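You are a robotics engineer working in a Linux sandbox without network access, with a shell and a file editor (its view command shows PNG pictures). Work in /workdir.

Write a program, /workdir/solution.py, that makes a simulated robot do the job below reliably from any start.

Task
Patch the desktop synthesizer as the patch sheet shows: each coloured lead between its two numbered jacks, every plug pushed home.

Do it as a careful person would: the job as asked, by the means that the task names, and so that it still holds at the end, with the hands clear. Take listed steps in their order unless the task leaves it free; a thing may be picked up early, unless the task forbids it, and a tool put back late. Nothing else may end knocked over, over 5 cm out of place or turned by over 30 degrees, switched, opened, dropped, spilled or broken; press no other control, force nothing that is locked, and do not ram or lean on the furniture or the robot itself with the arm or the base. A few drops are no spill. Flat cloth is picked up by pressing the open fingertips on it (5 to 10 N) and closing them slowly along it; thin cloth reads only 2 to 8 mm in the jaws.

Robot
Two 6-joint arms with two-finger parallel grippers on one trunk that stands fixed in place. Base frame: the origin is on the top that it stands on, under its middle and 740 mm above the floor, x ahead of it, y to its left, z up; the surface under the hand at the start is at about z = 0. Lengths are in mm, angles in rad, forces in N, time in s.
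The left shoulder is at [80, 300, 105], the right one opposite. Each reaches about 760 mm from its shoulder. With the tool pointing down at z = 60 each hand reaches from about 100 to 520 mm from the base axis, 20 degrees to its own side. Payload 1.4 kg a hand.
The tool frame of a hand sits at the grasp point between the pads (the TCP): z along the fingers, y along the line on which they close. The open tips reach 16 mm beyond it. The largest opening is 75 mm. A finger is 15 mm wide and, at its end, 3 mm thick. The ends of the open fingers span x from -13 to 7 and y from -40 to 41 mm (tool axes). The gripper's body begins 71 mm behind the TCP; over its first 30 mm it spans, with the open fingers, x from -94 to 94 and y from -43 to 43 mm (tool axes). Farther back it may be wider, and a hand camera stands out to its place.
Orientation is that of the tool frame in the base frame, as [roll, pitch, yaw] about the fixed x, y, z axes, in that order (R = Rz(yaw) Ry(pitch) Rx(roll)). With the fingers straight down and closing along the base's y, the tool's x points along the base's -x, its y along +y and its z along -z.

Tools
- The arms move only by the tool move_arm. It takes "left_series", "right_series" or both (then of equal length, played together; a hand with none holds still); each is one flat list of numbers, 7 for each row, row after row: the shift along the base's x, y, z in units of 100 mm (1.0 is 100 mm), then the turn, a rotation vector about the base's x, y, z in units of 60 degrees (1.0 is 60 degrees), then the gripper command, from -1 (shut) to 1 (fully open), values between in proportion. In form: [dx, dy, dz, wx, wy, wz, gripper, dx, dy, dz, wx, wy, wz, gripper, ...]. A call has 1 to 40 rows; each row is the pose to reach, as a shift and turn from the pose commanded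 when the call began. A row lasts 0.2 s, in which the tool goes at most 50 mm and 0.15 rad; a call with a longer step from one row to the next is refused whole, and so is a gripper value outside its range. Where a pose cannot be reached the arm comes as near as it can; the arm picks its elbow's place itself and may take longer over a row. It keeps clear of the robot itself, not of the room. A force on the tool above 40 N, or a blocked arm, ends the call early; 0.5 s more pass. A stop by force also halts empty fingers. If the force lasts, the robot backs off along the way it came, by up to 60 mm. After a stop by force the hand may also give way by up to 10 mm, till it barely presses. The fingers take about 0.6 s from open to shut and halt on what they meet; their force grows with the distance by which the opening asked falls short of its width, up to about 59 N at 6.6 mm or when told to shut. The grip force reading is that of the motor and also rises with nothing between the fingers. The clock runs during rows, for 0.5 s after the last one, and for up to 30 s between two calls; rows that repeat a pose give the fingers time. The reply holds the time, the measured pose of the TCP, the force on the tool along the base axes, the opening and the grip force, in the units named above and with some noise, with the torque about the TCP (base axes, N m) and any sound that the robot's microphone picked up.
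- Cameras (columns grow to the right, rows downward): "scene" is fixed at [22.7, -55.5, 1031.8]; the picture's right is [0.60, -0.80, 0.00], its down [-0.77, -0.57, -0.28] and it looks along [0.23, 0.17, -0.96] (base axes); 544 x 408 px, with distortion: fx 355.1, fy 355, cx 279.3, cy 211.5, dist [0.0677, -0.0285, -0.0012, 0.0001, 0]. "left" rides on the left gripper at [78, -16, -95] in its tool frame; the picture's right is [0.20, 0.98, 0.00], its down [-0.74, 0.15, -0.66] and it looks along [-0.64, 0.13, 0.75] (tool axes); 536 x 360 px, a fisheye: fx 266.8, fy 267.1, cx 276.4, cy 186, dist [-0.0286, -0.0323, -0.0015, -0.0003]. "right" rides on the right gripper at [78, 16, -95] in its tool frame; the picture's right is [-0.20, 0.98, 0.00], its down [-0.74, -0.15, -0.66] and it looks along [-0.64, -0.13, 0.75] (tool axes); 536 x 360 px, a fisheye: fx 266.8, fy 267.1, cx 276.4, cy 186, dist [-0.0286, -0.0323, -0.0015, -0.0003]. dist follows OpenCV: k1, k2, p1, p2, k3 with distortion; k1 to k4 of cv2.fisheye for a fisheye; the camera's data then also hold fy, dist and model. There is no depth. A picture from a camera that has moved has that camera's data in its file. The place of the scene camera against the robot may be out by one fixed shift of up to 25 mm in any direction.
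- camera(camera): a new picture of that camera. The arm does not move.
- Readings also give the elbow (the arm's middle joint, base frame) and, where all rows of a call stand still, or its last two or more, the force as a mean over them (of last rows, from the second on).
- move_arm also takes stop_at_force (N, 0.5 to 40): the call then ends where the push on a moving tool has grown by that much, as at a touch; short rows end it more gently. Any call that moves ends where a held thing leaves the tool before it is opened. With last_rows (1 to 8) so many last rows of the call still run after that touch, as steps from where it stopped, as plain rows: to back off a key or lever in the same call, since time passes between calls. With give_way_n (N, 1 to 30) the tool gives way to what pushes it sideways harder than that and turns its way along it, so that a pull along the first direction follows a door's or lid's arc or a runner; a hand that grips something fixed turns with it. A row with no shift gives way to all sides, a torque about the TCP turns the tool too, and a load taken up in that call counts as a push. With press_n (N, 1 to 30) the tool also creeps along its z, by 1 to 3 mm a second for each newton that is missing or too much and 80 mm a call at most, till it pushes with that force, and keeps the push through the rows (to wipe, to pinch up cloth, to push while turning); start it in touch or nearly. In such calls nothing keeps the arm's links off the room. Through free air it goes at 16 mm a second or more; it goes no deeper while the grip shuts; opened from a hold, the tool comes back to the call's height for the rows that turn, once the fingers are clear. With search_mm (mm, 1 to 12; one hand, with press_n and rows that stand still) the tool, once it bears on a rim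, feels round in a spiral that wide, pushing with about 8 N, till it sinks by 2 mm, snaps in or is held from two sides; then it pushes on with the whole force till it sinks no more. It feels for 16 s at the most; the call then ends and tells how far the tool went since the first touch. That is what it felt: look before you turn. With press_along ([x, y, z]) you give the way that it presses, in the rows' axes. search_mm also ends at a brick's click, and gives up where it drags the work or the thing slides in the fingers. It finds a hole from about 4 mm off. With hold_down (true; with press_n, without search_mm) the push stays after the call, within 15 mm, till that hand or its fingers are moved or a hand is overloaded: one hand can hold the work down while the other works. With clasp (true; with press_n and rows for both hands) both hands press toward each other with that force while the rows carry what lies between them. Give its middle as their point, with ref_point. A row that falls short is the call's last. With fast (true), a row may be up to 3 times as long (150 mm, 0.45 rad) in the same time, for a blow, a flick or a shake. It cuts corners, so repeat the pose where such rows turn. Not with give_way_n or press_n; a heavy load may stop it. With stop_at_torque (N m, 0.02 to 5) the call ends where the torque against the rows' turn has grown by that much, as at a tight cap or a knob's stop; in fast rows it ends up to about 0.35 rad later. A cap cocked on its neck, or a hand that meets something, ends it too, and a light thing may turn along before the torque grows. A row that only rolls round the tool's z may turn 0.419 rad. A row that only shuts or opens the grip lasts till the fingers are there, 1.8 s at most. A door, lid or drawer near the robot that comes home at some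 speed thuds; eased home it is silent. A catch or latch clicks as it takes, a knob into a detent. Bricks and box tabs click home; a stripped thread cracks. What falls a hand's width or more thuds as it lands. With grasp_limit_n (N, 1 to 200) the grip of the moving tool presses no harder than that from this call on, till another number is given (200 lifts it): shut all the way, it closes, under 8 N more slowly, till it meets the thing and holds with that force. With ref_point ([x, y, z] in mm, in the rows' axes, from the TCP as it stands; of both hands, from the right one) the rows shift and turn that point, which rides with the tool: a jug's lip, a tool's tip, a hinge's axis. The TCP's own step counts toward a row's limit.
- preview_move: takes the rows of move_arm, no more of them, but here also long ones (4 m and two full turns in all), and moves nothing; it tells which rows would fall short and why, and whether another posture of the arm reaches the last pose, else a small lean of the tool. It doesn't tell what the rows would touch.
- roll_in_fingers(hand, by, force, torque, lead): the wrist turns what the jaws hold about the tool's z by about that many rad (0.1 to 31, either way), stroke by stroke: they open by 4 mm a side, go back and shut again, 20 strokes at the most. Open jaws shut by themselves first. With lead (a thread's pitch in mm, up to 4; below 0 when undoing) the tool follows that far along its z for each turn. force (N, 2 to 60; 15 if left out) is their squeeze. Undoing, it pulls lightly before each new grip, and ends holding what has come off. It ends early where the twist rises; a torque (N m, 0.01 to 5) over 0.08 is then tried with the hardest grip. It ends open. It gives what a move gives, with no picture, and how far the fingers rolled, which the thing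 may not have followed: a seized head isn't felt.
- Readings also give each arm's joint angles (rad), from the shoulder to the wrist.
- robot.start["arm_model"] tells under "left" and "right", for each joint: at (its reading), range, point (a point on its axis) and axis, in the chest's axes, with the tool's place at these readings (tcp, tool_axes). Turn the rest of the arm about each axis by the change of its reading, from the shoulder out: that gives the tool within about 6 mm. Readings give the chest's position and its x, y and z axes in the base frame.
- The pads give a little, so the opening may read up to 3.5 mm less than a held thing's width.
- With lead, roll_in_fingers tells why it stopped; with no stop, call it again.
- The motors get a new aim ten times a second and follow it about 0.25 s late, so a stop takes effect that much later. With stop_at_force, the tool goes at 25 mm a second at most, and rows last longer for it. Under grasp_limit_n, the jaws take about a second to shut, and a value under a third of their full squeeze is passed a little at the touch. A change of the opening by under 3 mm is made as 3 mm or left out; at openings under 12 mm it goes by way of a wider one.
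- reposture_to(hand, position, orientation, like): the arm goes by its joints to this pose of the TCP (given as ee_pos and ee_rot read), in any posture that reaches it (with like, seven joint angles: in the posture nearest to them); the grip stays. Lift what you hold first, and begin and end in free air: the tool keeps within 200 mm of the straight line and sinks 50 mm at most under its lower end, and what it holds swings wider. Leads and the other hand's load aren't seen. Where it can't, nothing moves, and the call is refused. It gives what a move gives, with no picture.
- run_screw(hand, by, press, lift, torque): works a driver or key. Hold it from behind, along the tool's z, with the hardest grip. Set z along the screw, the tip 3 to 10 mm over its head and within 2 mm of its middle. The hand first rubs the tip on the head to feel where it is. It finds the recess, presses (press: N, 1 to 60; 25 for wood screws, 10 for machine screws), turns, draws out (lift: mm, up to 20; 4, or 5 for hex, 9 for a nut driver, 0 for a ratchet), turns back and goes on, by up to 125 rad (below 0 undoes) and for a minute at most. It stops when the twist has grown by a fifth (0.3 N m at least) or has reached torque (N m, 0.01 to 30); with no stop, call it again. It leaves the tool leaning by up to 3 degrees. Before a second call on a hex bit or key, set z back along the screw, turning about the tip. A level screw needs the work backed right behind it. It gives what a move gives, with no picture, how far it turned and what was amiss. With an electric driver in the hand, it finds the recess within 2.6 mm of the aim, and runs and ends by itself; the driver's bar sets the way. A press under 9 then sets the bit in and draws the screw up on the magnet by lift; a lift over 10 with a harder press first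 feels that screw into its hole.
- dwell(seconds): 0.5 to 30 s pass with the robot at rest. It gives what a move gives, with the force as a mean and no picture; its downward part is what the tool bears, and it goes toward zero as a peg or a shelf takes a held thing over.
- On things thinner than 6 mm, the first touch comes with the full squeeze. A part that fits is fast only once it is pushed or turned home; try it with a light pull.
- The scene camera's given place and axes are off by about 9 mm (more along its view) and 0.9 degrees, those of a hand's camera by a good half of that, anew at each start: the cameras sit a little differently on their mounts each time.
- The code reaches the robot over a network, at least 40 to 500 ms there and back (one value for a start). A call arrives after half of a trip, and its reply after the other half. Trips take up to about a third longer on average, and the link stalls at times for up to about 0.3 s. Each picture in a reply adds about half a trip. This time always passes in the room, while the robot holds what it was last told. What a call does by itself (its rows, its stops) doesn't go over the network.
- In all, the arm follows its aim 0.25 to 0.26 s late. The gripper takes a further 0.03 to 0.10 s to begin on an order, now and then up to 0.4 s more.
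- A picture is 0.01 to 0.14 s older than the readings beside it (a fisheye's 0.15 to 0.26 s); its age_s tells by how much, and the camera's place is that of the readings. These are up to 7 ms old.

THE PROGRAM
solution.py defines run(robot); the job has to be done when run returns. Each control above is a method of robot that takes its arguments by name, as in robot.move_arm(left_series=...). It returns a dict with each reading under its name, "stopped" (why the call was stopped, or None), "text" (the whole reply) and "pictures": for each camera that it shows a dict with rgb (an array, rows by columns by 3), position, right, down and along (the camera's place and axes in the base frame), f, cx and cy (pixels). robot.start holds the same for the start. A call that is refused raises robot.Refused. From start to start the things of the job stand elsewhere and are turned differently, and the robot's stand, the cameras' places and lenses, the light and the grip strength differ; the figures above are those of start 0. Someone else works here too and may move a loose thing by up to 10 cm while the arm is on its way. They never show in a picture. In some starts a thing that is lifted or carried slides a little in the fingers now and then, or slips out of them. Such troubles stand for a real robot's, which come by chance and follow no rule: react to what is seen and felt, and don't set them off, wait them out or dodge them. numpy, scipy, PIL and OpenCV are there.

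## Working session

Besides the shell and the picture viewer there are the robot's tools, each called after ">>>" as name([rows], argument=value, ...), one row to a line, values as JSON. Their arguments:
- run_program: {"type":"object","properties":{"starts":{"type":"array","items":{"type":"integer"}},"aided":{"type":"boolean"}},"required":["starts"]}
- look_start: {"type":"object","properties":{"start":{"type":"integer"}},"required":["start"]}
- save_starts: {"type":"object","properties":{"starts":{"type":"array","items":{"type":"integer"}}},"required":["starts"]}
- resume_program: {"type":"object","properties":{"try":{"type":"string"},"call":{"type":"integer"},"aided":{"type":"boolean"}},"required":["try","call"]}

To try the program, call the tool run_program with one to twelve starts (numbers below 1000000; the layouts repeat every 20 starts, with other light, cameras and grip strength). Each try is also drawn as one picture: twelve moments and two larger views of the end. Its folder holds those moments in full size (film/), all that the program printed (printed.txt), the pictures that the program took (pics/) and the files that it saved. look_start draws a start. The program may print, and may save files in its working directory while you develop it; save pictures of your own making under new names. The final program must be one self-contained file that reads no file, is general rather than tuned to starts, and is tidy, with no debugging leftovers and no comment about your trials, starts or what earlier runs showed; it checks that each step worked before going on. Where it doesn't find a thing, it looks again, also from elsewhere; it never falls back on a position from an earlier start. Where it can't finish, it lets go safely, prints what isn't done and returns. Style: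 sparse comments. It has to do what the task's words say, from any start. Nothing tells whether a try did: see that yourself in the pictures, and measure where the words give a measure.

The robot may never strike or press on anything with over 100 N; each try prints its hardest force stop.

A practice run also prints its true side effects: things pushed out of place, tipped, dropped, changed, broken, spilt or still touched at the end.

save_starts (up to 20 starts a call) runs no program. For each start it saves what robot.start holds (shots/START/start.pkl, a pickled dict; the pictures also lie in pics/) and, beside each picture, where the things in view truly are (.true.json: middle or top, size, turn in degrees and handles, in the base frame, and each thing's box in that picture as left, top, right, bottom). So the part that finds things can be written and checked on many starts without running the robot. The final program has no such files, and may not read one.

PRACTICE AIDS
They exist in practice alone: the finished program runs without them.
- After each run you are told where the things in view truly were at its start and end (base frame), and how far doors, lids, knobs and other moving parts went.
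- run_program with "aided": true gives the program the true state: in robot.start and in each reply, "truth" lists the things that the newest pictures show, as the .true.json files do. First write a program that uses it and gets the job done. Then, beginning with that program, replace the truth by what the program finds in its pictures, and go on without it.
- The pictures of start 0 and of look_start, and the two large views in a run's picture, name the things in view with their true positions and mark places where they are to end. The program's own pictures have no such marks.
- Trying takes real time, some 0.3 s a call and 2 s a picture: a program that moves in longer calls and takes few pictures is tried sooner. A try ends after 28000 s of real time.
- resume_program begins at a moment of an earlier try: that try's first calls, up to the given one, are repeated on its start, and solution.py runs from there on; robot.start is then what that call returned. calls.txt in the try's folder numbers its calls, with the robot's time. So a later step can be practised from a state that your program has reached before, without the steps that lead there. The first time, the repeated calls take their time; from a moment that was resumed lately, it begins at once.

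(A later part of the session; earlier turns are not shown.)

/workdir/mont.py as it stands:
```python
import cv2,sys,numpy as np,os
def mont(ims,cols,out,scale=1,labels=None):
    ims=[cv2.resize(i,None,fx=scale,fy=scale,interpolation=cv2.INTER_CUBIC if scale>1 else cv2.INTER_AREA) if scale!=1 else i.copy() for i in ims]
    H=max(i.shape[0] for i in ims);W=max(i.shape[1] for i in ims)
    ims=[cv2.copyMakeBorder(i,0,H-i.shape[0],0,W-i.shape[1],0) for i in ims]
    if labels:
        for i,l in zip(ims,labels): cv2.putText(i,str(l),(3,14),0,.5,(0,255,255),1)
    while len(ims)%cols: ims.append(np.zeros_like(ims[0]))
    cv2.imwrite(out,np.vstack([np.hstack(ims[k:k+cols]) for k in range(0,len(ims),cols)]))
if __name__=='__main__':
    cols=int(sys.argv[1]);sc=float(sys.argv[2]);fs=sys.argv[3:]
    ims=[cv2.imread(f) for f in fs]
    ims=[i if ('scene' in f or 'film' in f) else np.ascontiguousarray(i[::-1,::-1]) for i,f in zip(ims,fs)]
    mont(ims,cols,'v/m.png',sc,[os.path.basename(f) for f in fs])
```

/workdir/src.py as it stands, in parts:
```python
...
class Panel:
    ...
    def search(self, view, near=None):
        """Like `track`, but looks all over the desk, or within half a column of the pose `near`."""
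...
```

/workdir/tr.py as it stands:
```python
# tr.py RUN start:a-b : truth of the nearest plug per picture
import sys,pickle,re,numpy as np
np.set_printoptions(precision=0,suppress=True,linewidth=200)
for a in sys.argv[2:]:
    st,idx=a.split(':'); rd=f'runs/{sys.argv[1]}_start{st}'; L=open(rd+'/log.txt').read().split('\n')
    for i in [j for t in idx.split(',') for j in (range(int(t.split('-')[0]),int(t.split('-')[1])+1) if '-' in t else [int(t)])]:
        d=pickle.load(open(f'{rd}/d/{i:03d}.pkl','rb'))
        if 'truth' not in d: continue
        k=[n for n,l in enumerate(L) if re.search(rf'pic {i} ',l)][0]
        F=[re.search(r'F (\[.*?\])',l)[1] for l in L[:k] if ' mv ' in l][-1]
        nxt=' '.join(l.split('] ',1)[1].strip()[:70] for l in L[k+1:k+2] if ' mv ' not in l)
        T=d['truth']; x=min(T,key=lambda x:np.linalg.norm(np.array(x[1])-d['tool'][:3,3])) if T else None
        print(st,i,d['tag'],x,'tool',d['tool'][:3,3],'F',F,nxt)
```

View /workdir/v/m.png

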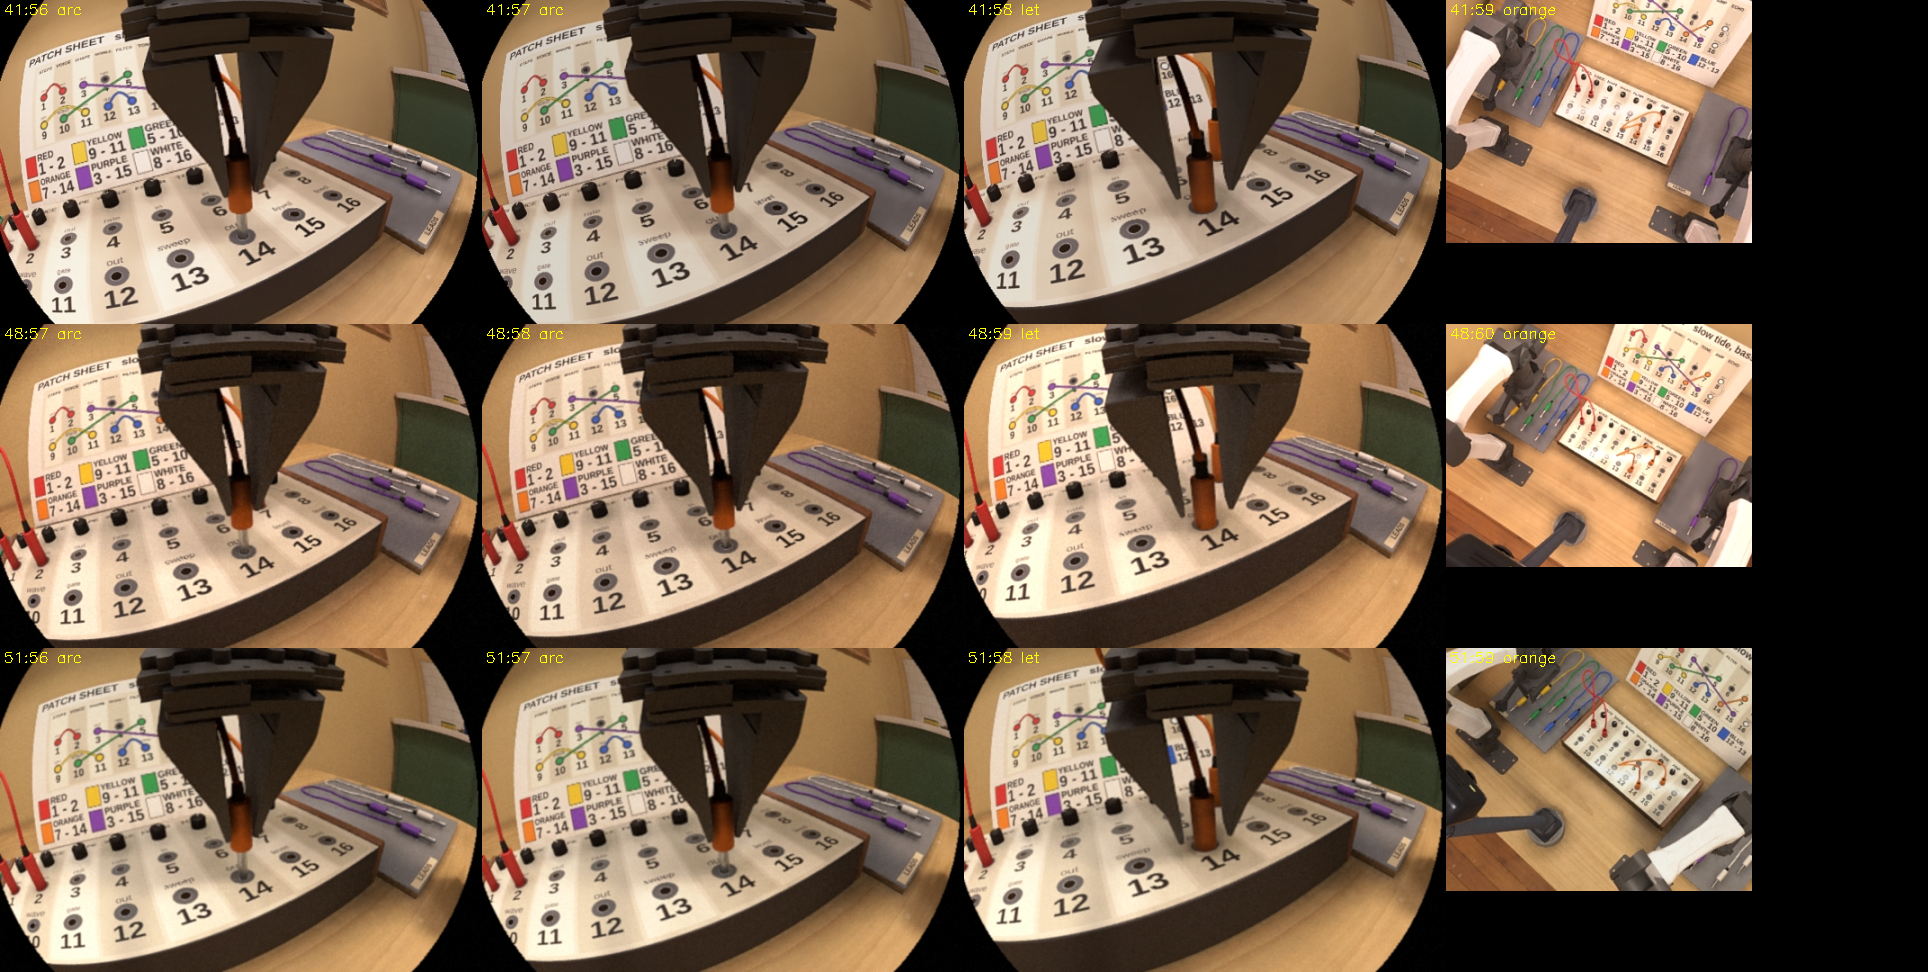

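```bash
cd /workdir && cat > hk.py <<'E'
# hk.py RUN [thr]: free moves that ended with a pull
import sys,glob,re,numpy as np
thr=float(sys.argv[2]) if len(sys.argv)>2 else 6
for rd in sorted(glob.glob(f'runs/{sys.argv[1]}_start*'),key=lambda r:int(r.split('start')[1])):
    L=open(rd+'/log.txt').read().split('\n'); out=[]; pic=0
    for i,l in enumerate(L):
        if m:=re.search(r'pic (\d+)',l): pic=m[1]
        if ' mv ' in l:
            F=np.array(re.search(r'F \[(.*?)\]',l)[1].split(),float)
            nxt=L[i+1].split('] ',1)[-1].strip()
            if F[2]<-thr or (np.hypot(*F[:2])>thr+4 and F[2]<5): out.append(f"#{pic} {F.round().astype(int)} {nxt[:18] if not nxt.startswith('mv') else 'mv'}")
    print(rd[-2:],'; '.join(out))
E
python hk.py 021; python -c "
from PIL import Image
im=Image.open('runs/021_start41/film.png'); print(im.size)"
```

```text
41 #58 [ -1  -6 -12] IN orange 14 True
42 #55 [ 0  0 -7] IN orange 14 True; #101 [ -6 -12  -5] mv
43 #56 [ -1  -8 -16] IN orange 14 True; #100 [ 5 -2 -9] IN purple 3 True; #100 [ -5  15 -16] pic 101 s purple; #101 [ -2  13 -16] pic 102 r seek; #102 [  0  13 -20] mv; #103 [-5 16 -9] pic 104 r seek
44 #93 [-6 -9 -3] mv; #94 [ -3 -10  -2] pic 95 r arc; #97 [ 4 12 -3] pic 98 r seek
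45 #95 [ -6 -12  -5] mv
46 #174 [ 8  8 -4] miss [10.1 59.7] 6
47 #101 [ 2 -8 -7] IN purple 3 True
48 #59 [ -1  -4 -13] IN orange 14 True
49 #60 [ 2 -5 -9] IN orange 14 True
50 #109 [ 2 -2 -7] pic 110 r arc
51 #58 [ -1  -4 -13] IN orange 14 True; #101 [  3 -11 -11] IN purple 3 True
52 #69 [ 0 -6 -8] IN orange 14 False; #69 [-1 -4 -9] mv
(1280, 1000)
```

View /workdir/runs/021_start50/film.png

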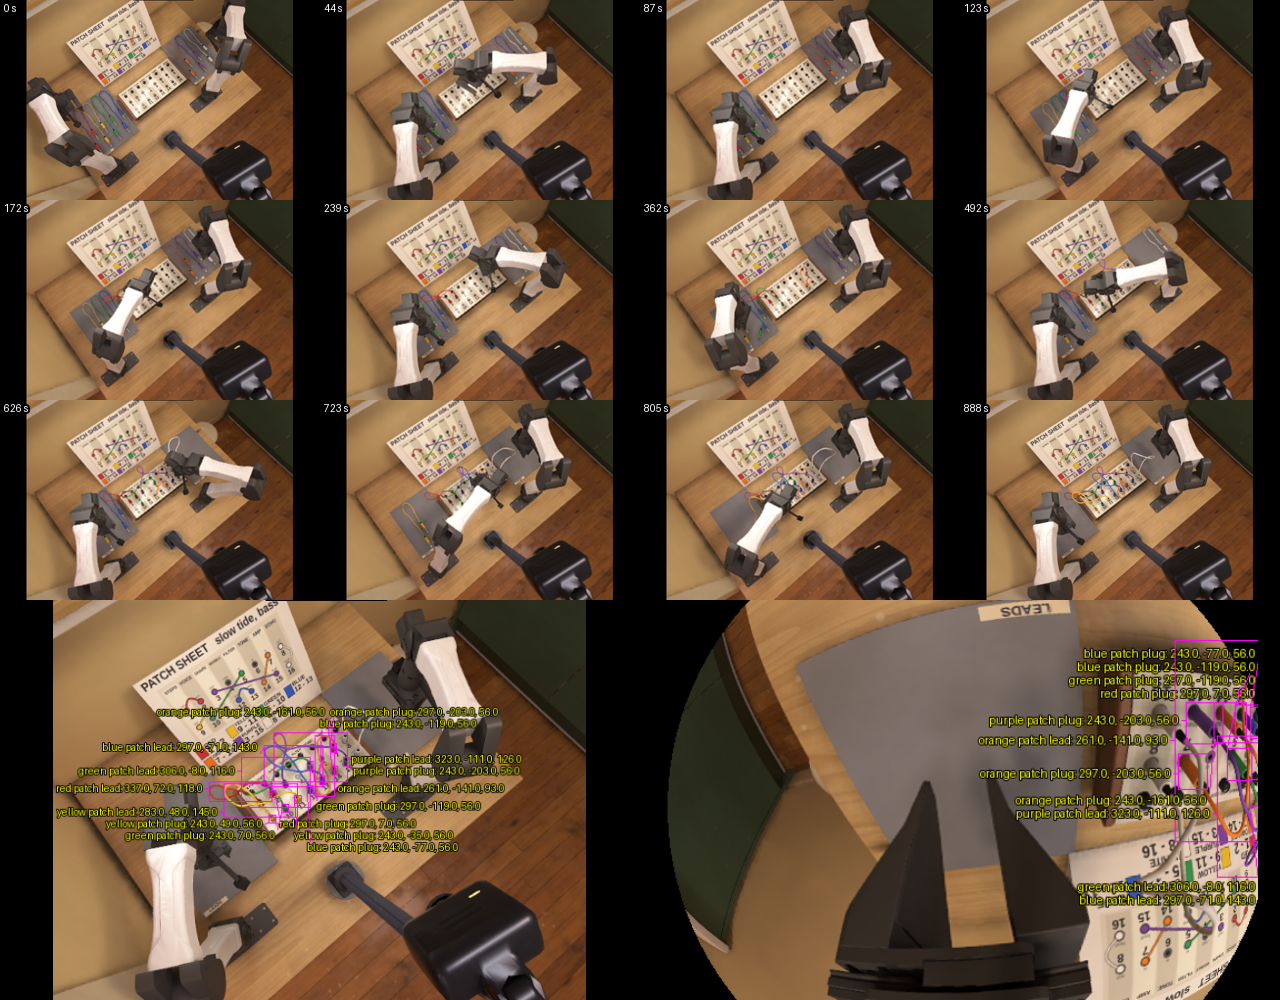

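```bash
cd /workdir && python hk.py 019; python s3.py '019*' 14 | cut -c1-150 | head -30; python s3.py '021*' 3 5 | cut -c1-170; python pk.py 021 4 0.9 nomark 43:98-101 51:99-102 47:99-102 2>&1 | tail -2
```

```text
21 #95 [ -4   6 -21] SETBACK green 5 th; #96 [ -6   8 -30] mv; #144 [ -4  -7 -16] SETBACK purple 3 t; #145 [  1   0 -23] mv
22 #24 [-2  0 -7] mv; #82 [ -2  -6 -11] SETBACK purple 3 t; #89 [ -4 -11  -4] mv; #159 [ -3   2 -25] SETBACK green 5 th; #160 [ -4   6 -33] mv
23 #99 [ -6  -5 -20] SETBACK purple 3 t; #176 [ -4   6 -17] SETBACK green 5 th; #177 [  2  -5 -26] mv
24 #96 [ -6 -11  -3] mv; #100 [-5 -8 -2] mv
25 #93 [ 6  8 -6] SETBACK purple 3 t; #94 [  4   4 -19] mv
26 #100 [ -4   5 -17] SETBACK green 5 th; #101 [ -4   7 -24] mv
27 #156 [ -5   5 -22] SETBACK green 5 th
28 
29 #138 [ -6  -8 -18] SETBACK purple 3 t
30 
31 #145 [ -3  -5 -20] SETBACK purple 3 t
32 #100 [  0   0 -16] SETBACK purple 3 t
21 ora 14 #48 P(-50,-222,-33|21,-10) g85/-36/1 d4 w12.9 T82,28 y16/44/15 L(1,-0,-1)0.7 a(4,1,46|24.0) a(2,0,42|18.0) F18z21 
22 ora 14 #46 P(-49,-224,-30|19,-1) g77/-28/2 d-3 w12.9 T67,21 y16/39/15 L(1,-0,-2)0.3 a(6,0,40|28.0) a(-1,-0,37|20.5) F18z14 
23 ora 14 #46 P(-49,-217,-35|19,0) g76/-20/2 d-5 w12.6 T83,21 y16/44/15 L(1,1,-1)1.0 a(7,0,42|31.5) a(2,-0,44|29.0) a(1,-0,43|28.5) a(-0,-0,43|28.0) a
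24 ora 14 #44 P(-48,-223,-32|20,-1) g81/-28/2 d-2 w12.8 T71,22 y16/43/15 L(2,-1,-2)1.4 a(6,1,42|27.5) a(0,0,38|20.5) F18z16 
25 ora 14 #45 P(-48,-220,-33|16,3) g75/-24/1 d-2 w12.6 T79,22 y16/44/15 L(0,1,-1)0.9 a(6,0,41|28.5) a(-1,-0,38|21.5) F18z15 
26 ora 14 #45 P(-56,-220,-20|17,24) g77/-16/1 d-2 w12.5 s77@.77 y16/44/15 T86,20 !! plug sits too crosswis
26 ora 14 #51 P(-58,-248,-35|37,0) g77/-16/1 d1 w12.5 T72,18 y16/44/15 L(0,0,-1)0.3 a(8,0,39|31.5) a(-2,-0,37|23.0) a(-4,-0,34|18.5) F23z12 
27 ora 14 #45 P(-49,-218,-36|17,4) g76/-20/2 d-3 w12.5 s76@.76 T78,20 y16/44/15 L(1,-0,-1)1.1 a(9,0,38|31.0) a(-2,0,34|21.5) F18z10 
28 ora 14 #47 P(-49,-222,-36|19,-8) STOP(force) g85/-32/3 d6 w21.8 !! grasp missed
28 ora 14 #50 P(-52,-220,-26|20,17) g74/-12/2 d8 w0.0 !! grasp missed
28 ora 14 #53 P(-52,-219,-26|22,16) g76/-20/0 d-6 w12.8 M s76@.75 y16/44/15 T85,24 !! plug sits too crosswis
28 ora 14 #59 P(-62,-249,-26|39,22) g69/-4/1 d-6 w12.5 M s69@.69 T75,19 y16/44/15 L(0,1,-1)0.7 a(9,-0,40|32.5) a(-12,-2,39|22.0) F23z24 STOP(force) a(
28 ora 14  y8/15/15 a(0,-0,23|2.50) F7z19 
29 ora 14 #90 P(-49,-220,-36|16,3) g75/-20/0 d-3 w12.7 M s75@.73 T83,20 y16/44/15 L(0,0,-0)1.0 a(4,0,39|28.5) a(-2,-0,34|21.5) F18z11 
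30 ora 14 #45 P(-52,-221,-26|11,26) g70/-12/1 d-6 w12.5 T84,20 y8/44/15 L(-0,0,-0)0.6 a(0,-0,42|29.5) a(-1,-1,42|28.5) a(-2,-0,41|28.0) a(-3,-0,40|28.
31 ora 14 #45 P(-49,-222,-34|17,2) STOP(force) g77/-36/0 d7 w22.4 !! grasp missed
31 ora 14 #48 P(-55,-217,-34|13,3) STOP(force) g77/-36/0 d5 w12.6 T75,21 y16/44/15 L(2,1,-1)1.5 a(0,0,40|27.0) a(-4,-1,38|22.0) F23z12 
32 ora 14 #45 P(-51,-222,-24|11,26) g76/-12/0 d-5 w12.7 y8/44/15 T104,27 !! plug sits too crosswis
32 ora 14 #51 P(-53,-247,-37|32,1) g77/-16/1 d4 w12.7 T76,20 y8/44/15 L(0,0,-1)0.2 a(7,-0,41|31.5) a(-5,-1,38|23.0) a(-6,-1,37|22.0) F23z15 
41 gre 5 #70 P(-63,287,-34|-42,4) g69/8/1 d8 w12.6 T59,21 y16/31/29 L(1,0,-1)0.9 a(2,-0,42|25.5) a(-3,-0,39|20.5) F18z17 
41 pur 3 #92 P(11,-323,-35|66,4) g65/0/0 d1 w12.6 T64,19 y-8/36/29 L(1,-0,-1)0.8 a(13,0,42|31.5) a(-4,1,37|20.5) F23z13 
42 gre 5 #67 P(-69,288,-36|-50,0) g73/4/0 d2 w12.8 T68,20 y8/40/33 L(1,1,-2)0.6 a(2,-0,42|25.5) a(-2,0,38|None) !! plug was drawn out
42 gre 5  T35,18 y16/27/27 L(0,0,-3)1.0 a(5,-0,40|26.5) a(-1,0,38|21.0) F28z29 a(0,0,36|20.5) F28z10 
42 pur 3 #96 P(-7,-319,-9|93,34) g65/0/0 d-4 w12.6 T64,25 y8/42/33 L(2,-0,-2)0.4 a(8,-0,48|28.0) a(-4,1,42|19.5) F23z35 STOP(block) a(-1,-1,41|21.0) F23z28 STOP(block) a(
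42 pur 3  !! jack is out of reach
42 pur 3  !! jack is out of reach
42 pur 3  !! jack is out of reach
42 pur 3  !! jack is out of reach
42 pur 3  !! jack is out of reach
43 gre 5 #68 P(-64,294,-36|-45,0) STOP(force) g69/8/0 d4 w12.8 T66,20 y8/38/33 L(2,0,-2)0.9 a(2,0,41|25.0) a(-1,0,38|21.5) F28z11 
43 pur 3 #90 P(10,-323,-31|69,10) g65/0/0 d1 w12.4 T61,20 y-16/33/33 L(1,0,-1)0.7 a(10,0,43|30.5) a(-4,1,39|21.0) F28z30 a(-7,0,23|4.00) F13z17 
44 gre 5 #66 P(-65,291,-34|-49,3) g69/8/0 d6 w12.7 T66,24 y16/38/33 L(1,-0,-1)0.8 a(-0,-0,44|23.0) a(-1,0,41|20.0) F23z19 
44 pur 3 #88 P(9,-328,-30|69,6) g65/0/0 d-1 w12.7 T64,22 y16/42/33 L(1,1,-2)0.6 a(11,-0,44|29.0) a(-1,0,40|21.0) !! of reach
44 pur 3 #100 P(-30,-195,-29|170,-4) STOP(force) g73/36/17 d19 w0.0 !! grasp missed
44 pur 3 #103 P(-26,-202,-28|-174,12) !! plug lies out of reach
44 pur 3 #105 P(-27,-202,-26|-175,14) !! plug lies out of reach
44 pur 3 #107 P(-23,-201,-28|15,-14) g81/-36/13 d-0 w0.0 !! grasp missed
44 pur 3 #111 P(-12,-202,-32|20,-2) g85/-36/9 d-1 w0.0 !! grasp missed
45 gre 5 #68 P(-65,286,-36|-45,0) g69/8/0 d5 w12.7 T63,24 y8/35/29 L(1,0,-1)0.6 a(1,-0,43|24.0) a(0,-0,42|22.5) F23z14 
45 pur 3 #90 P(-1,-322,-17|88,29) g65/0/0 d1 w12.5 T64,21 y-16/36/29 L(1,-0,-1)0.9 a(14,0,43|31.5) a(-5,1,39|20.0) F23z15 
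46 gre 5 #67 P(-65,287,-33|-44,2) g69/8/0 d6 w12.6 T63,22 y8/35/33 L(1,0,-1)0.8 a(-1,0,40|21.5) F23z13 
46 pur 3 #88 P(11,-325,-34|61,2) g65/0/0 d-0 w12.6 T65,19 y-16/37/33 L(2,-0,-1)1.3 a(6,1,41|27.0) a(-1,1,37|20.5) F23z13 
47 gre 5 #70 P(18,260,-32|-41,3) g77/12/0 d2 w12.8 T69,22 y16/41/29 L(2,0,-2)0.6 a(-2,-0,40|20.5) F18z16 
47 pur 3 #91 P(10,-326,-32|70,8) g65/0/0 d2 w12.5 T63,22 y0/35/29 L(1,0,-2)0.6 a(10,0,45|30.0) a(-5,1,40|20.0) F28z10 a(-4,0,24|3.50) F23z8 
48 gre 5 #71 P(-65,291,-33|-45,2) g69/8/0 d5 w12.4 T62,21 y16/34/29 L(1,0,-1)0.7 a(-0,-1,41|24.0) a(-2,-0,39|21.0) F23z14 
48 pur 3 #93 P(-1,-323,-16|86,29) g65/0/0 d0 w12.4 T65,21 y-8/37/29 L(2,-0,-2)1.1 a(1,1,40|22.5) F18z27 STOP(force) 
49 gre 5 #72 P(-66,292,-28|-54,15) g61/4/0 d5 w12.5 T58,21 y16/30/29 L(1,-0,-1)1.1 a(-4,-0,42|22.5) F18z16 
49 pur 3 #93 P(10,-324,-36|62,1) g65/0/0 d2 w12.7 T62,20 y-16/34/29 L(1,0,-1)0.6 a(12,1,43|31.5) a(-5,1,38|20.5) F23z15 
50 gre 5 #69 P(-65,293,-33|-45,1) g69/4/0 d6 w12.5 T61,22 y0/33/33 L(1,-0,-1)0.9 a(6,-0,45|29.0) a(-7,-0,40|19.5) F23z13 
50 pur 3 #91 P(11,-324,-32|70,9) g65/0/0 d1 w12.5 T61,22 y-8/33/33 s62@.79 L(0,-0,-1)0.3 a(6,0,46|28.0) a(-5,1,41|19.5) F23z20 
51 gre 5 #70 P(-65,294,-34|-46,1) g66/0/0 d-0 w12.7 T67,20 y16/39/29 L(1,0,-2)0.5 a(6,-0,40|27.5) a(-3,0,35|20.0) F13z13 
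51 pur 3 #92 P(12,-323,-34|66,3) g65/-4/0 d0 w12.7 T64,20 y-8/36/29 L(1,-0,-1)0.7 a(10,0,43|30.0) a(-5,1,38|20.5) F28z5 
52 gre 5 #84 P(-66,287,-31|-44,3) g65/0/0 d-2 w12.6 T66,21 y16/38/29 L(2,0,-1)1.1 a(6,-0,42|28.0) a(-3,1,39|22.0) F28z26 a(-4,1,38|22.0) F28z26 a(-2,-0,35|20.5) F18z12 
52 pur 3 #108 P(13,-325,-36|59,0) g65/0/0 d2 w12.9 T62,22 y-16/34/29 L(0,-1,-1)0.6 a(6,1,44|28.0) a(-4,1,40|20.5) F13z18 
```

View /workdir/v/m.png

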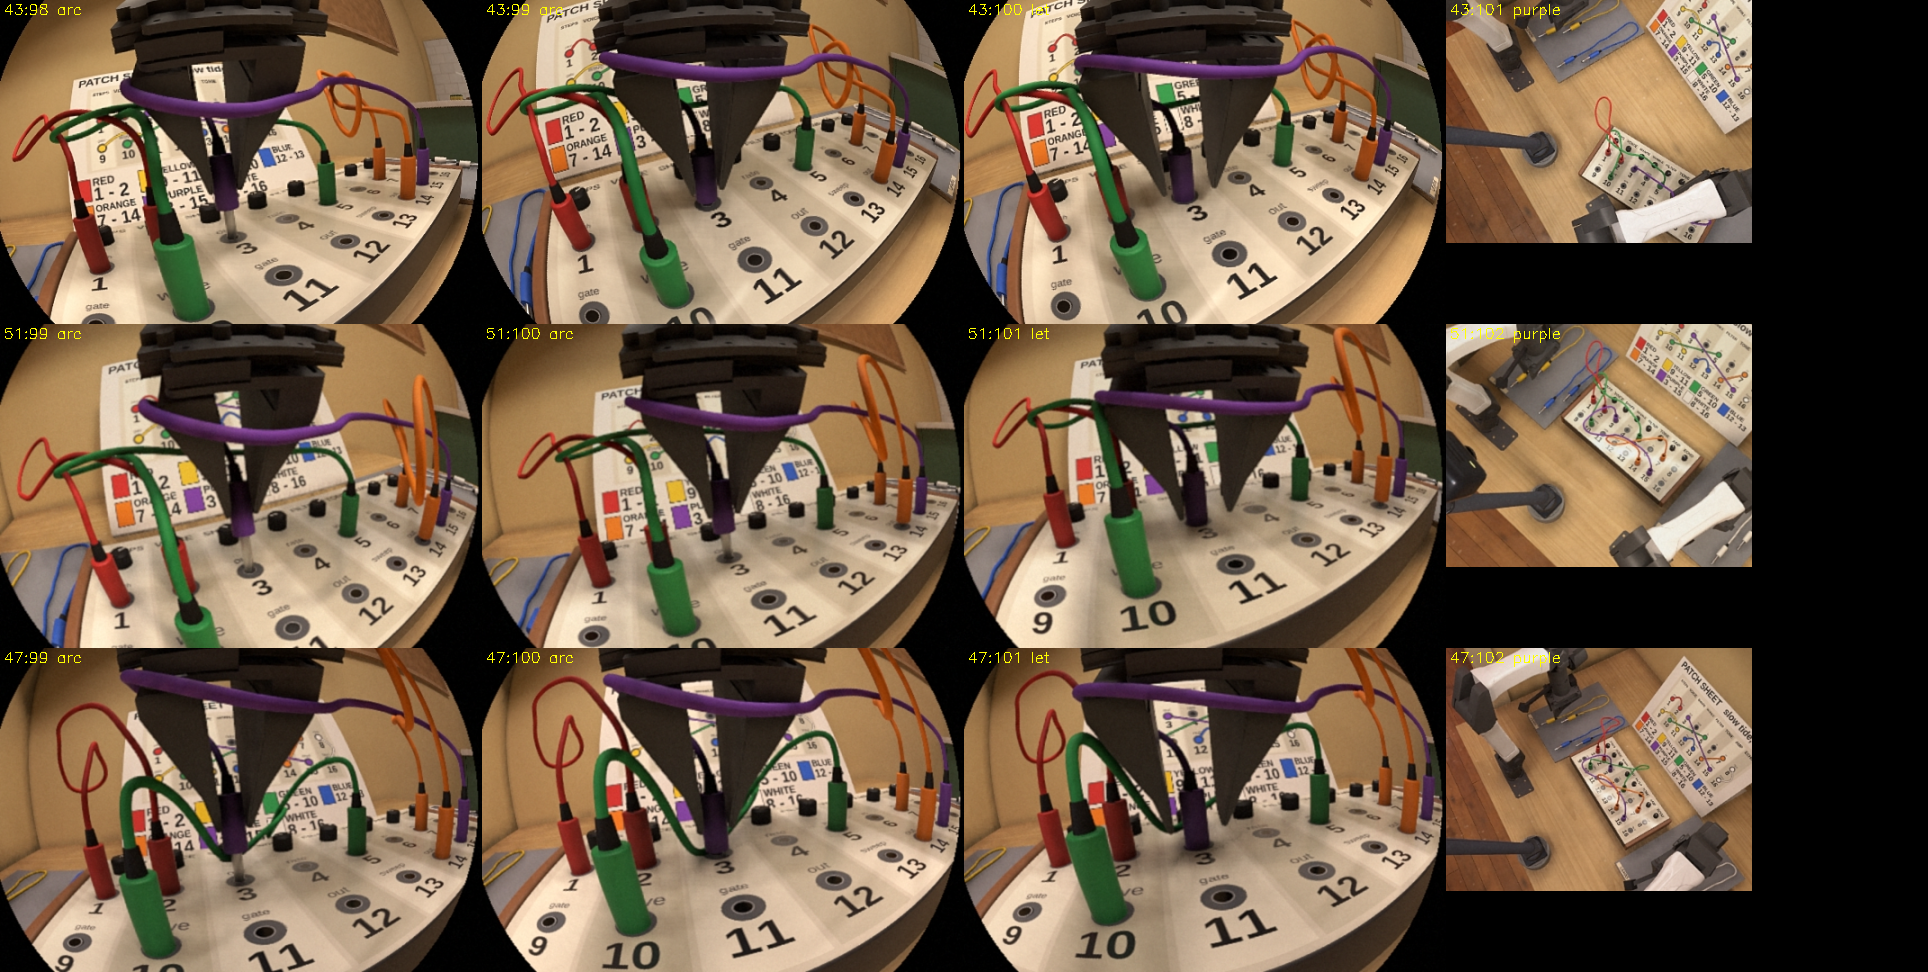

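```bash
cd /workdir && python pk.py 021 5 1.15 crop=110,20,430,300 45:176,177,182,183,188 47:212-215 42:76 51:138,143,144,145 49:164 2>&1 | tail -2; python tr.py 021 45:176,177,182,183,188,189 47:211-215 42:75,76 | cut -c1-170;  awk '/pic 164 /,/pic 165 /' runs/021_start49/log.txt | cut -c1-160
```

```text
45 176 held ('yellow', [246.0, 358.0, 54.0], 85, 33.0) tool [235. 347.  64.] F [-0.6  0.5 -2.5] held slant 57.76 side -0.22 reach 17.81 grip [0.4 0.1 8.6] trust 0.83
45 177 show ('yellow', [292.0, 79.0, 93.0], 34, 96.0) tool [277.  81. 111.] F [ 1.6 -2.8  1.2] moved? 0.48 [0.62, 0.72, 0.86, 0.96, 1.0]
45 182 held ('yellow', [265.0, 340.0, 55.0], 82, 33.0) tool [254. 330.  65.] F [ 1.   0.8 -1.8] held slant 59.98 side -0.28 reach 15.72 grip [-0.1  0.5  9.3] trust 0.
45 183 show ('yellow', [288.0, 77.0, 94.0], 30, 81.0) tool [271.  78. 111.] F [ 2.5 -3.1  1. ] moved? 0.61 [0.62, 0.87, 0.62, 0.62, 0.52]
45 188 held ('yellow', [259.0, 340.0, 53.0], 82, 30.0) tool [252. 325.  64.] F [-0.4 -0.2 -1.7] held slant 63.54 side -0.24 reach 23.60 grip [-0.6 -0.2 10.2] trust 0.
45 189 show ('yellow', [289.0, 76.0, 94.0], 22, 68.0) tool [274.  78. 117.] F [ 1.2 -3.2  1.3] moved? 0.46 [0.47, 0.5, 0.17, 0.34, 0.69]
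47 211 hover ('yellow', [306.0, 121.0, 86.0], 27, 113.0) tool [294. 123. 105.] F [-0.9 -0.3  0.3] track 6 6 [ 0.5 -0.2  1.1] [-0.1 -0.   0. ] 0.05 agree 5
47 212 land ('yellow', [308.0, 118.0, 78.0], 28, 113.0) tool [294. 119.  96.] F [-0.6  2.9  2.9] track 6 6 [-2.3 -1.6 -0.9] [-0.1  0.4 -0.4] 0.09 agree 5
47 213 arc ('yellow', [296.0, 116.0, 79.0], 6, 115.0) tool [276. 114.  99.] F [ 2.2  0.3 -0.8] track 10 10 [-0.3 -1.   1.3] [-0.2 -0.  -0.2] 0.10 agree 7
47 214 arc ('yellow', [291.0, 114.0, 76.0], 5, 113.0) tool [267. 113.  95.] F [ 3.6 -2.2  3. ] track 10 10 [ 1.1  1.1 -0.7] [ 0.2 -0.2  0.1] 0.07 agree 6
47 215 arc ('yellow', [291.0, 114.0, 76.0], 4, 114.0) tool [267. 113.  94.] F [1.  0.5 3. ] track 9 9 [-0.1 -0.  -0.3] [-0.1  0.1  0. ] 0.06 agree 6
42 75 arc ('green', [300.0, 81.0, 79.0], 6, 111.0) tool [306.  78. 100.] F [ 2.7  0.3 -1.7] track 11 11 [0.1 0.1 0. ] [-0.2 -0.   0. ] 0.05 agree 6
42 76 arc ('green', [298.0, 81.0, 75.0], 1, 110.0) tool [302.  78.  96.] F [ 2.8 -0.5  3.2] track 11 11 [ 1.1  0.3 -0.4] [ 0.2 -0.2  0.1] 0.06 agree 5
[877.3]    pic 164 l arc
[877.3]    track 5 5 [ 0.3 -0.  -0.1] [-0.  -0.  -0.1] 0.02 agree 4
[877.3]    standing 19.00 0.98
[877.3]    arc [-2.5  0.6 32.3] proud 19.00 lead -1.52
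[879.6]    mv l [222.2  64.5  90.9] lag [ 0.3  0.6  0.8  0.5 -1.7  0.2] F [ 1.7 -1.7  4.8] w 13.00
[880.9]    mv l [223.4  65.2  82.8] lag [-0.5  1.8  1.7  0.1 -2.  -0.3] F [-1.8  1.1  8.7] w 13.00
[880.9]    push 7 [-1.2  0.7 24.3] [-1.8  1.1  8.7]
[882.1]    mv l [222.6  64.8  74.7] lag [-0.5  3.   2.9  0.7 -3.1 -0.1] F [-2.2  0.5 15. ] w 13.00
[882.1]    push 13 [-2.   0.3 16.2] [-2.2  0.5 15. ]
[883.4]    mv l [221.3  66.6  70.1] lag [-0.4  4.3  4.3  0.2 -4.5  0.3] F [-3.  -1.4 23.1] w 13.00
[883.4]    push 18 [-3.3  2.1 11.6] [-3.  -1.4 23.1]
[885.0]    mv l [220.8  66.9  67.5] lag [-0.4  5.1  5.1  0.7 -5.9  0.8] F [-4.1 -3.  27.1] w 13.00
[885.0]    push 23 [-3.8  2.4  8.9] [-4.1 -3.  27.1]
[886.7]    mv l [220.3  66.4  65.7] lag [-0.4  5.9  5.8  1.6 -7.4  0.7] F [-4.  -0.8 29.1] w 13.00 heard: snap
[886.7]    push 28 [-4.3  2.   7.1] [-4.  -0.8 29.1]
[888.0]    mv l [224.4  66.   74.9] lag [ 0.   1.1  0.7 -0.5 -0.9  0.3] F [-2.1  2.   5.4] w 13.00
[889.4]    mv l [223.7  66.3  72.2] lag [-0.1  0.6  0.7 -0.7 -0.9  0.2] F [0.1 0.8 0.9] w 26.00
[889.4]    pic 165 l let
```

View /workdir/v/m.png

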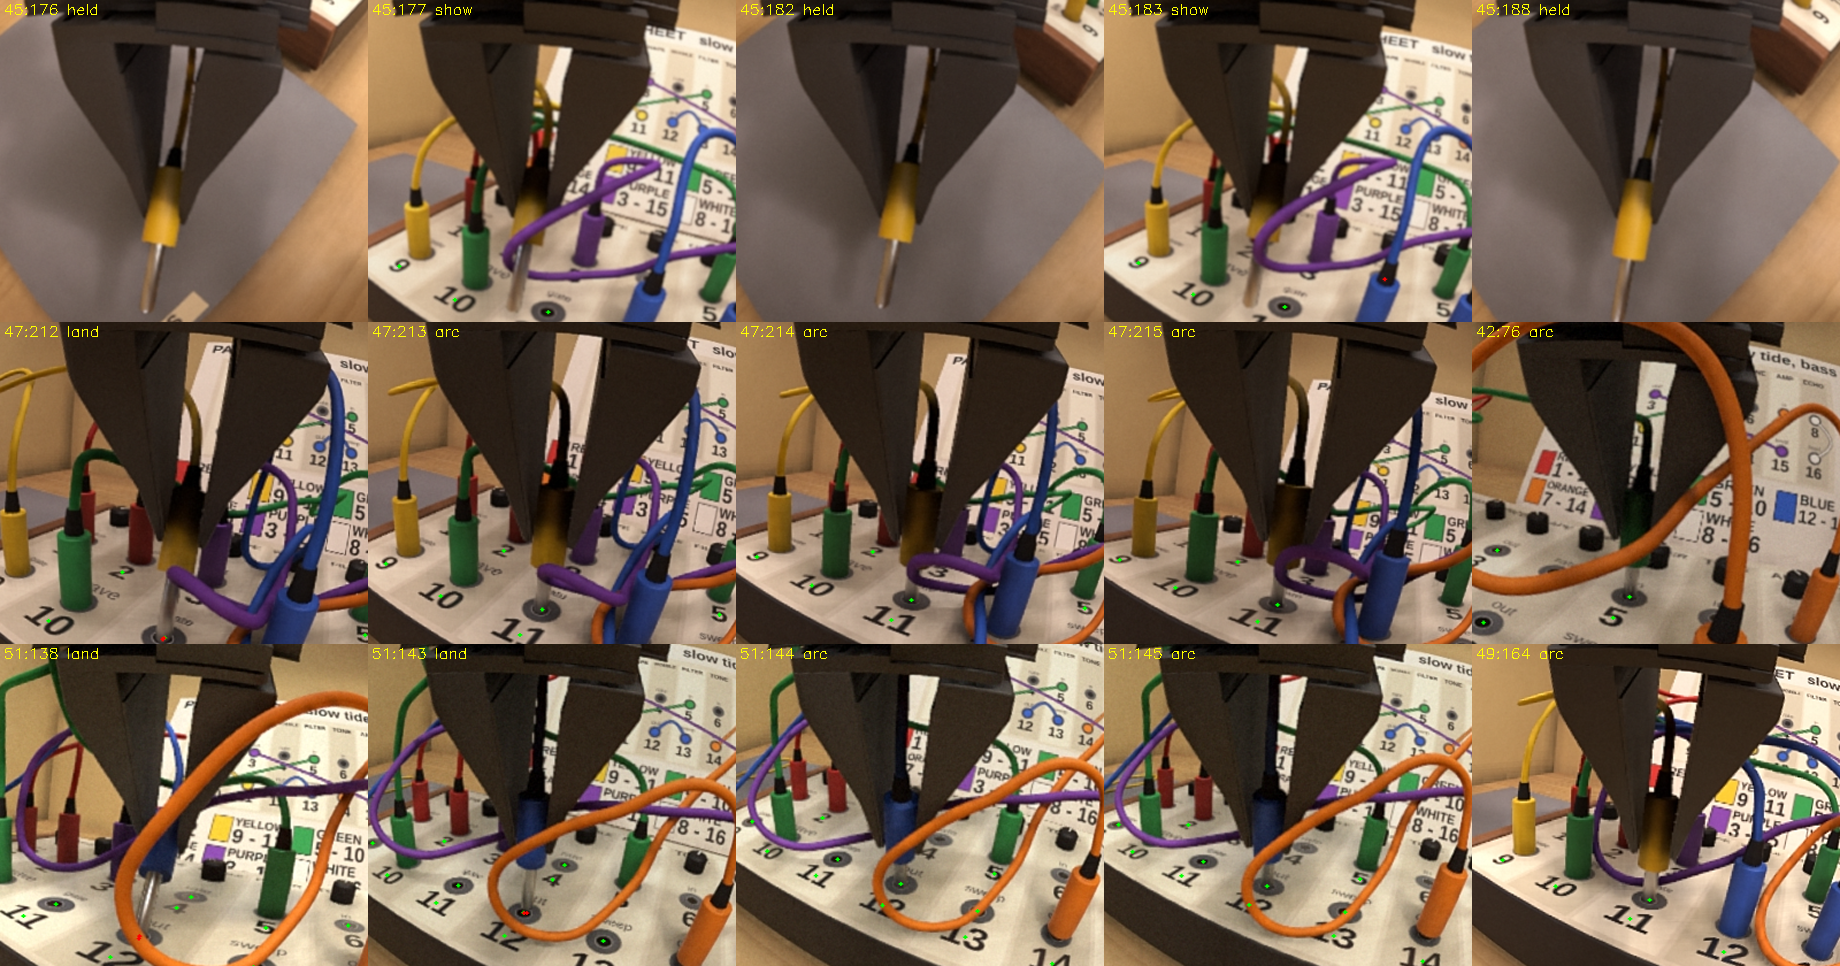

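```bash
cd /workdir && grep -h "inspect" runs/021_start{41,49,50}/log.txt | cut -c1-70 | awk '{printf "%s | ", $0} END{print ""}' | sed 's/\[[0-9.]*\] *//g; s/inspect //g' | fold -w 230; python pk.py 021 4 0.9 nomark 41:184,185 49:167,168 50:166,167 49:165 51:171 2>&1 | tail -2
```

```text
pic 184 l | 1 red 0.78 1.50 | 2 red 0.65 None | 7 orange 0.53 0.50 | 14 orange 0.75 5.50 | 10 green 0.76 1.50 | 5 green 0.69 1.00 | 15 purple 0.74 1.50 | 3 purple 0.70 0.00 | 8 white 0.77 None | 16 white 0.75 4.50 | 12 blue 0.75 -
0.50 | 13 blue 0.72 0.50 | 9 yellow 0.79 1.50 | 11 yellow 0.64 9.00 | pic 185 r | 1 red 0.73 1.50 | 2 red 0.70 1.50 | 7 orange 0.70 1.00 | 14 orange 0.76 5.00 | 10 green 0.64 2.00 | 5 green 0.61 1.50 | 15 purple 0.78 0.00 | 3 purp
le 0.54 None | 8 white 0.77 0.50 | 16 white 0.69 2.50 | 12 blue 0.73 0.00 | 13 blue 0.73 0.00 | 9 yellow 0.70 1.50 | 11 yellow 0.78 1.50 | pic 167 l | 1 red 0.77 1.50 | 2 red 0.71 None | 7 orange 0.58 1.00 | 14 orange 0.75 1.00 | 
10 green 0.74 0.50 | 5 green 0.58 None | 15 purple 0.74 0.50 | 3 purple 0.72 0.00 | 8 white 0.68 4.50 | 16 white 0.74 1.50 | 12 blue 0.70 -0.50 | 13 blue 0.76 0.00 | 9 yellow 0.78 1.00 | 11 yellow 0.65 4.00 | pic 168 r | 1 red 0.6
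7 None | 2 red 0.71 2.50 | 7 orange 0.73 None | 14 orange 0.79 1.00 | 10 green 0.70 2.50 | 5 green 0.53 None | 15 purple 0.80 1.00 | 3 purple 0.66 None | 8 white 0.83 None | 16 white 0.63 2.50 | 12 blue 0.60 None | 13 blue 0.73 1.
00 | 9 yellow 0.75 2.50 | 11 yellow 0.68 5.00 | pic 166 r | 1 red 0.69 2.00 | 2 red 0.70 None | 7 orange 0.66 2.00 | 14 orange 0.79 0.50 | 10 green 0.74 1.00 | 5 green 0.72 1.00 | 15 purple 0.78 0.00 | 3 purple 0.65 1.00 | 8 white
 0.75 1.50 | 16 white 0.70 2.50 | 12 blue 0.55 None | 13 blue 0.74 0.00 | 9 yellow 0.76 1.50 | 11 yellow 0.76 1.50 | 
                  ~~~~^^^^^^^^^^^^^^^^^^^^^^^^^^^^
FileNotFoundError: [Errno 2] No such file or directory: 'runs/021_start50/d/167.pkl'
```

View /workdir/v/m.png

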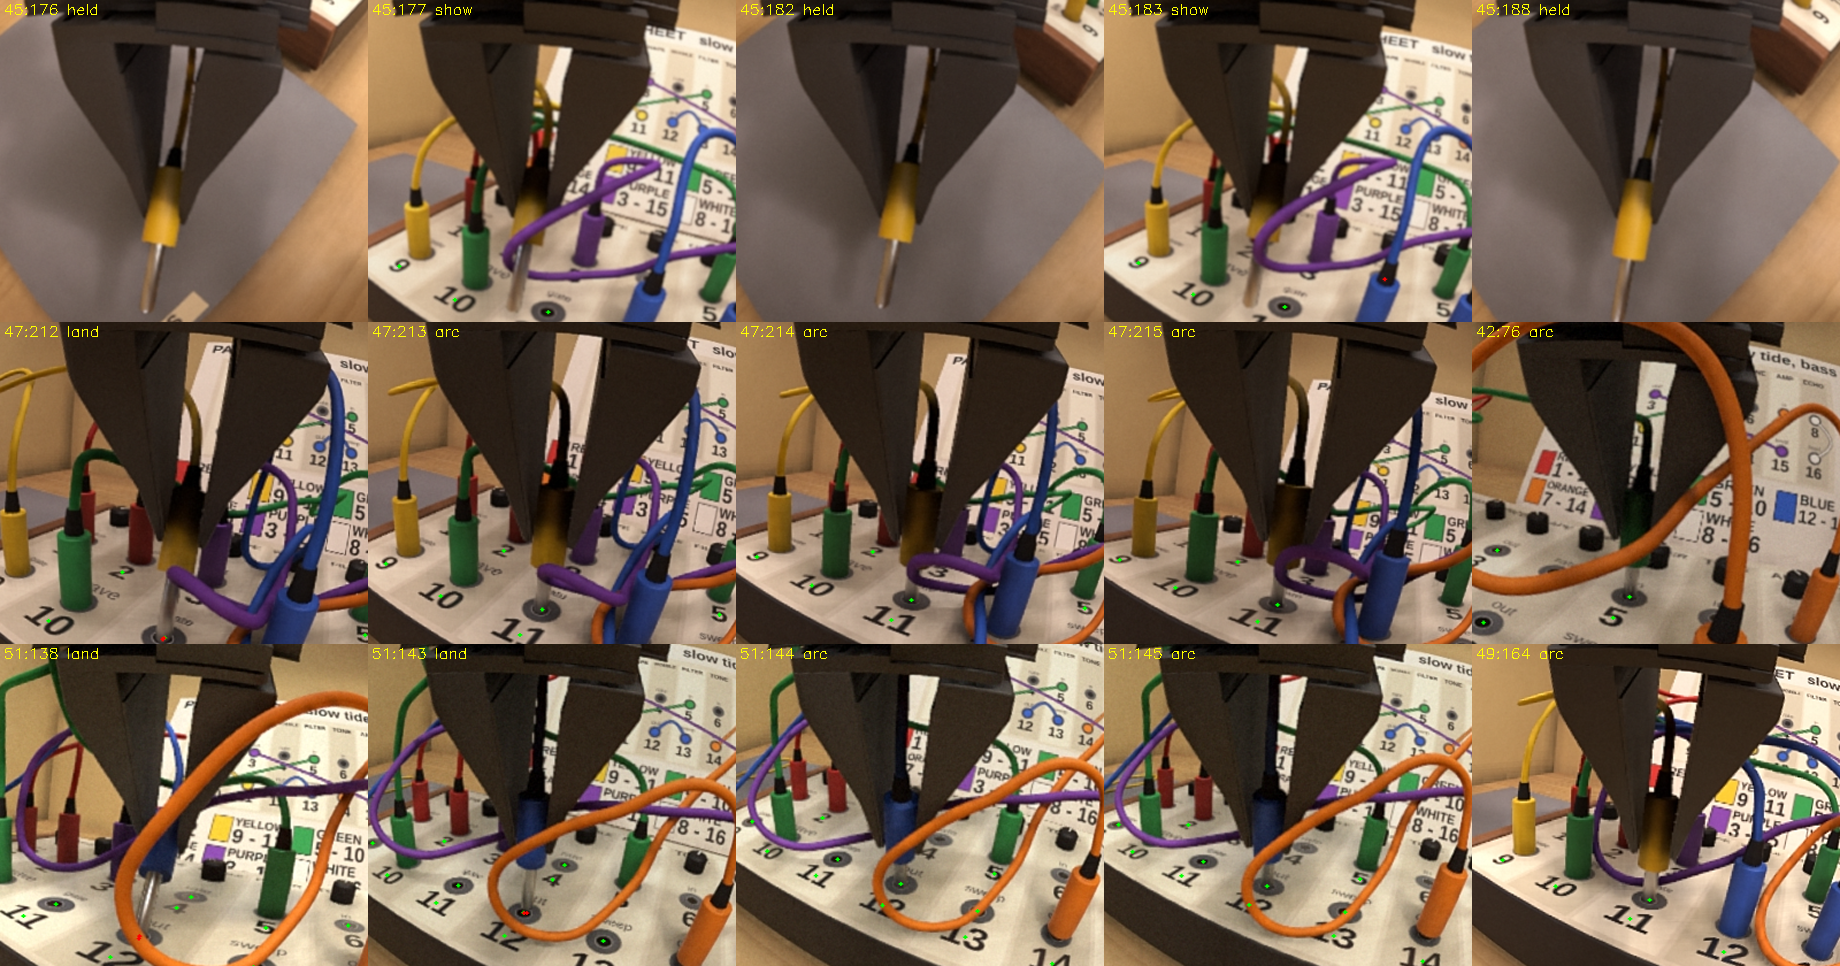

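```bash
cd /workdir && python pk.py 021 3 1.0 nomark 41:184,185 49:167,165 50:166 51:171 2>&1 | tail -2
```

```text
(no output)
```

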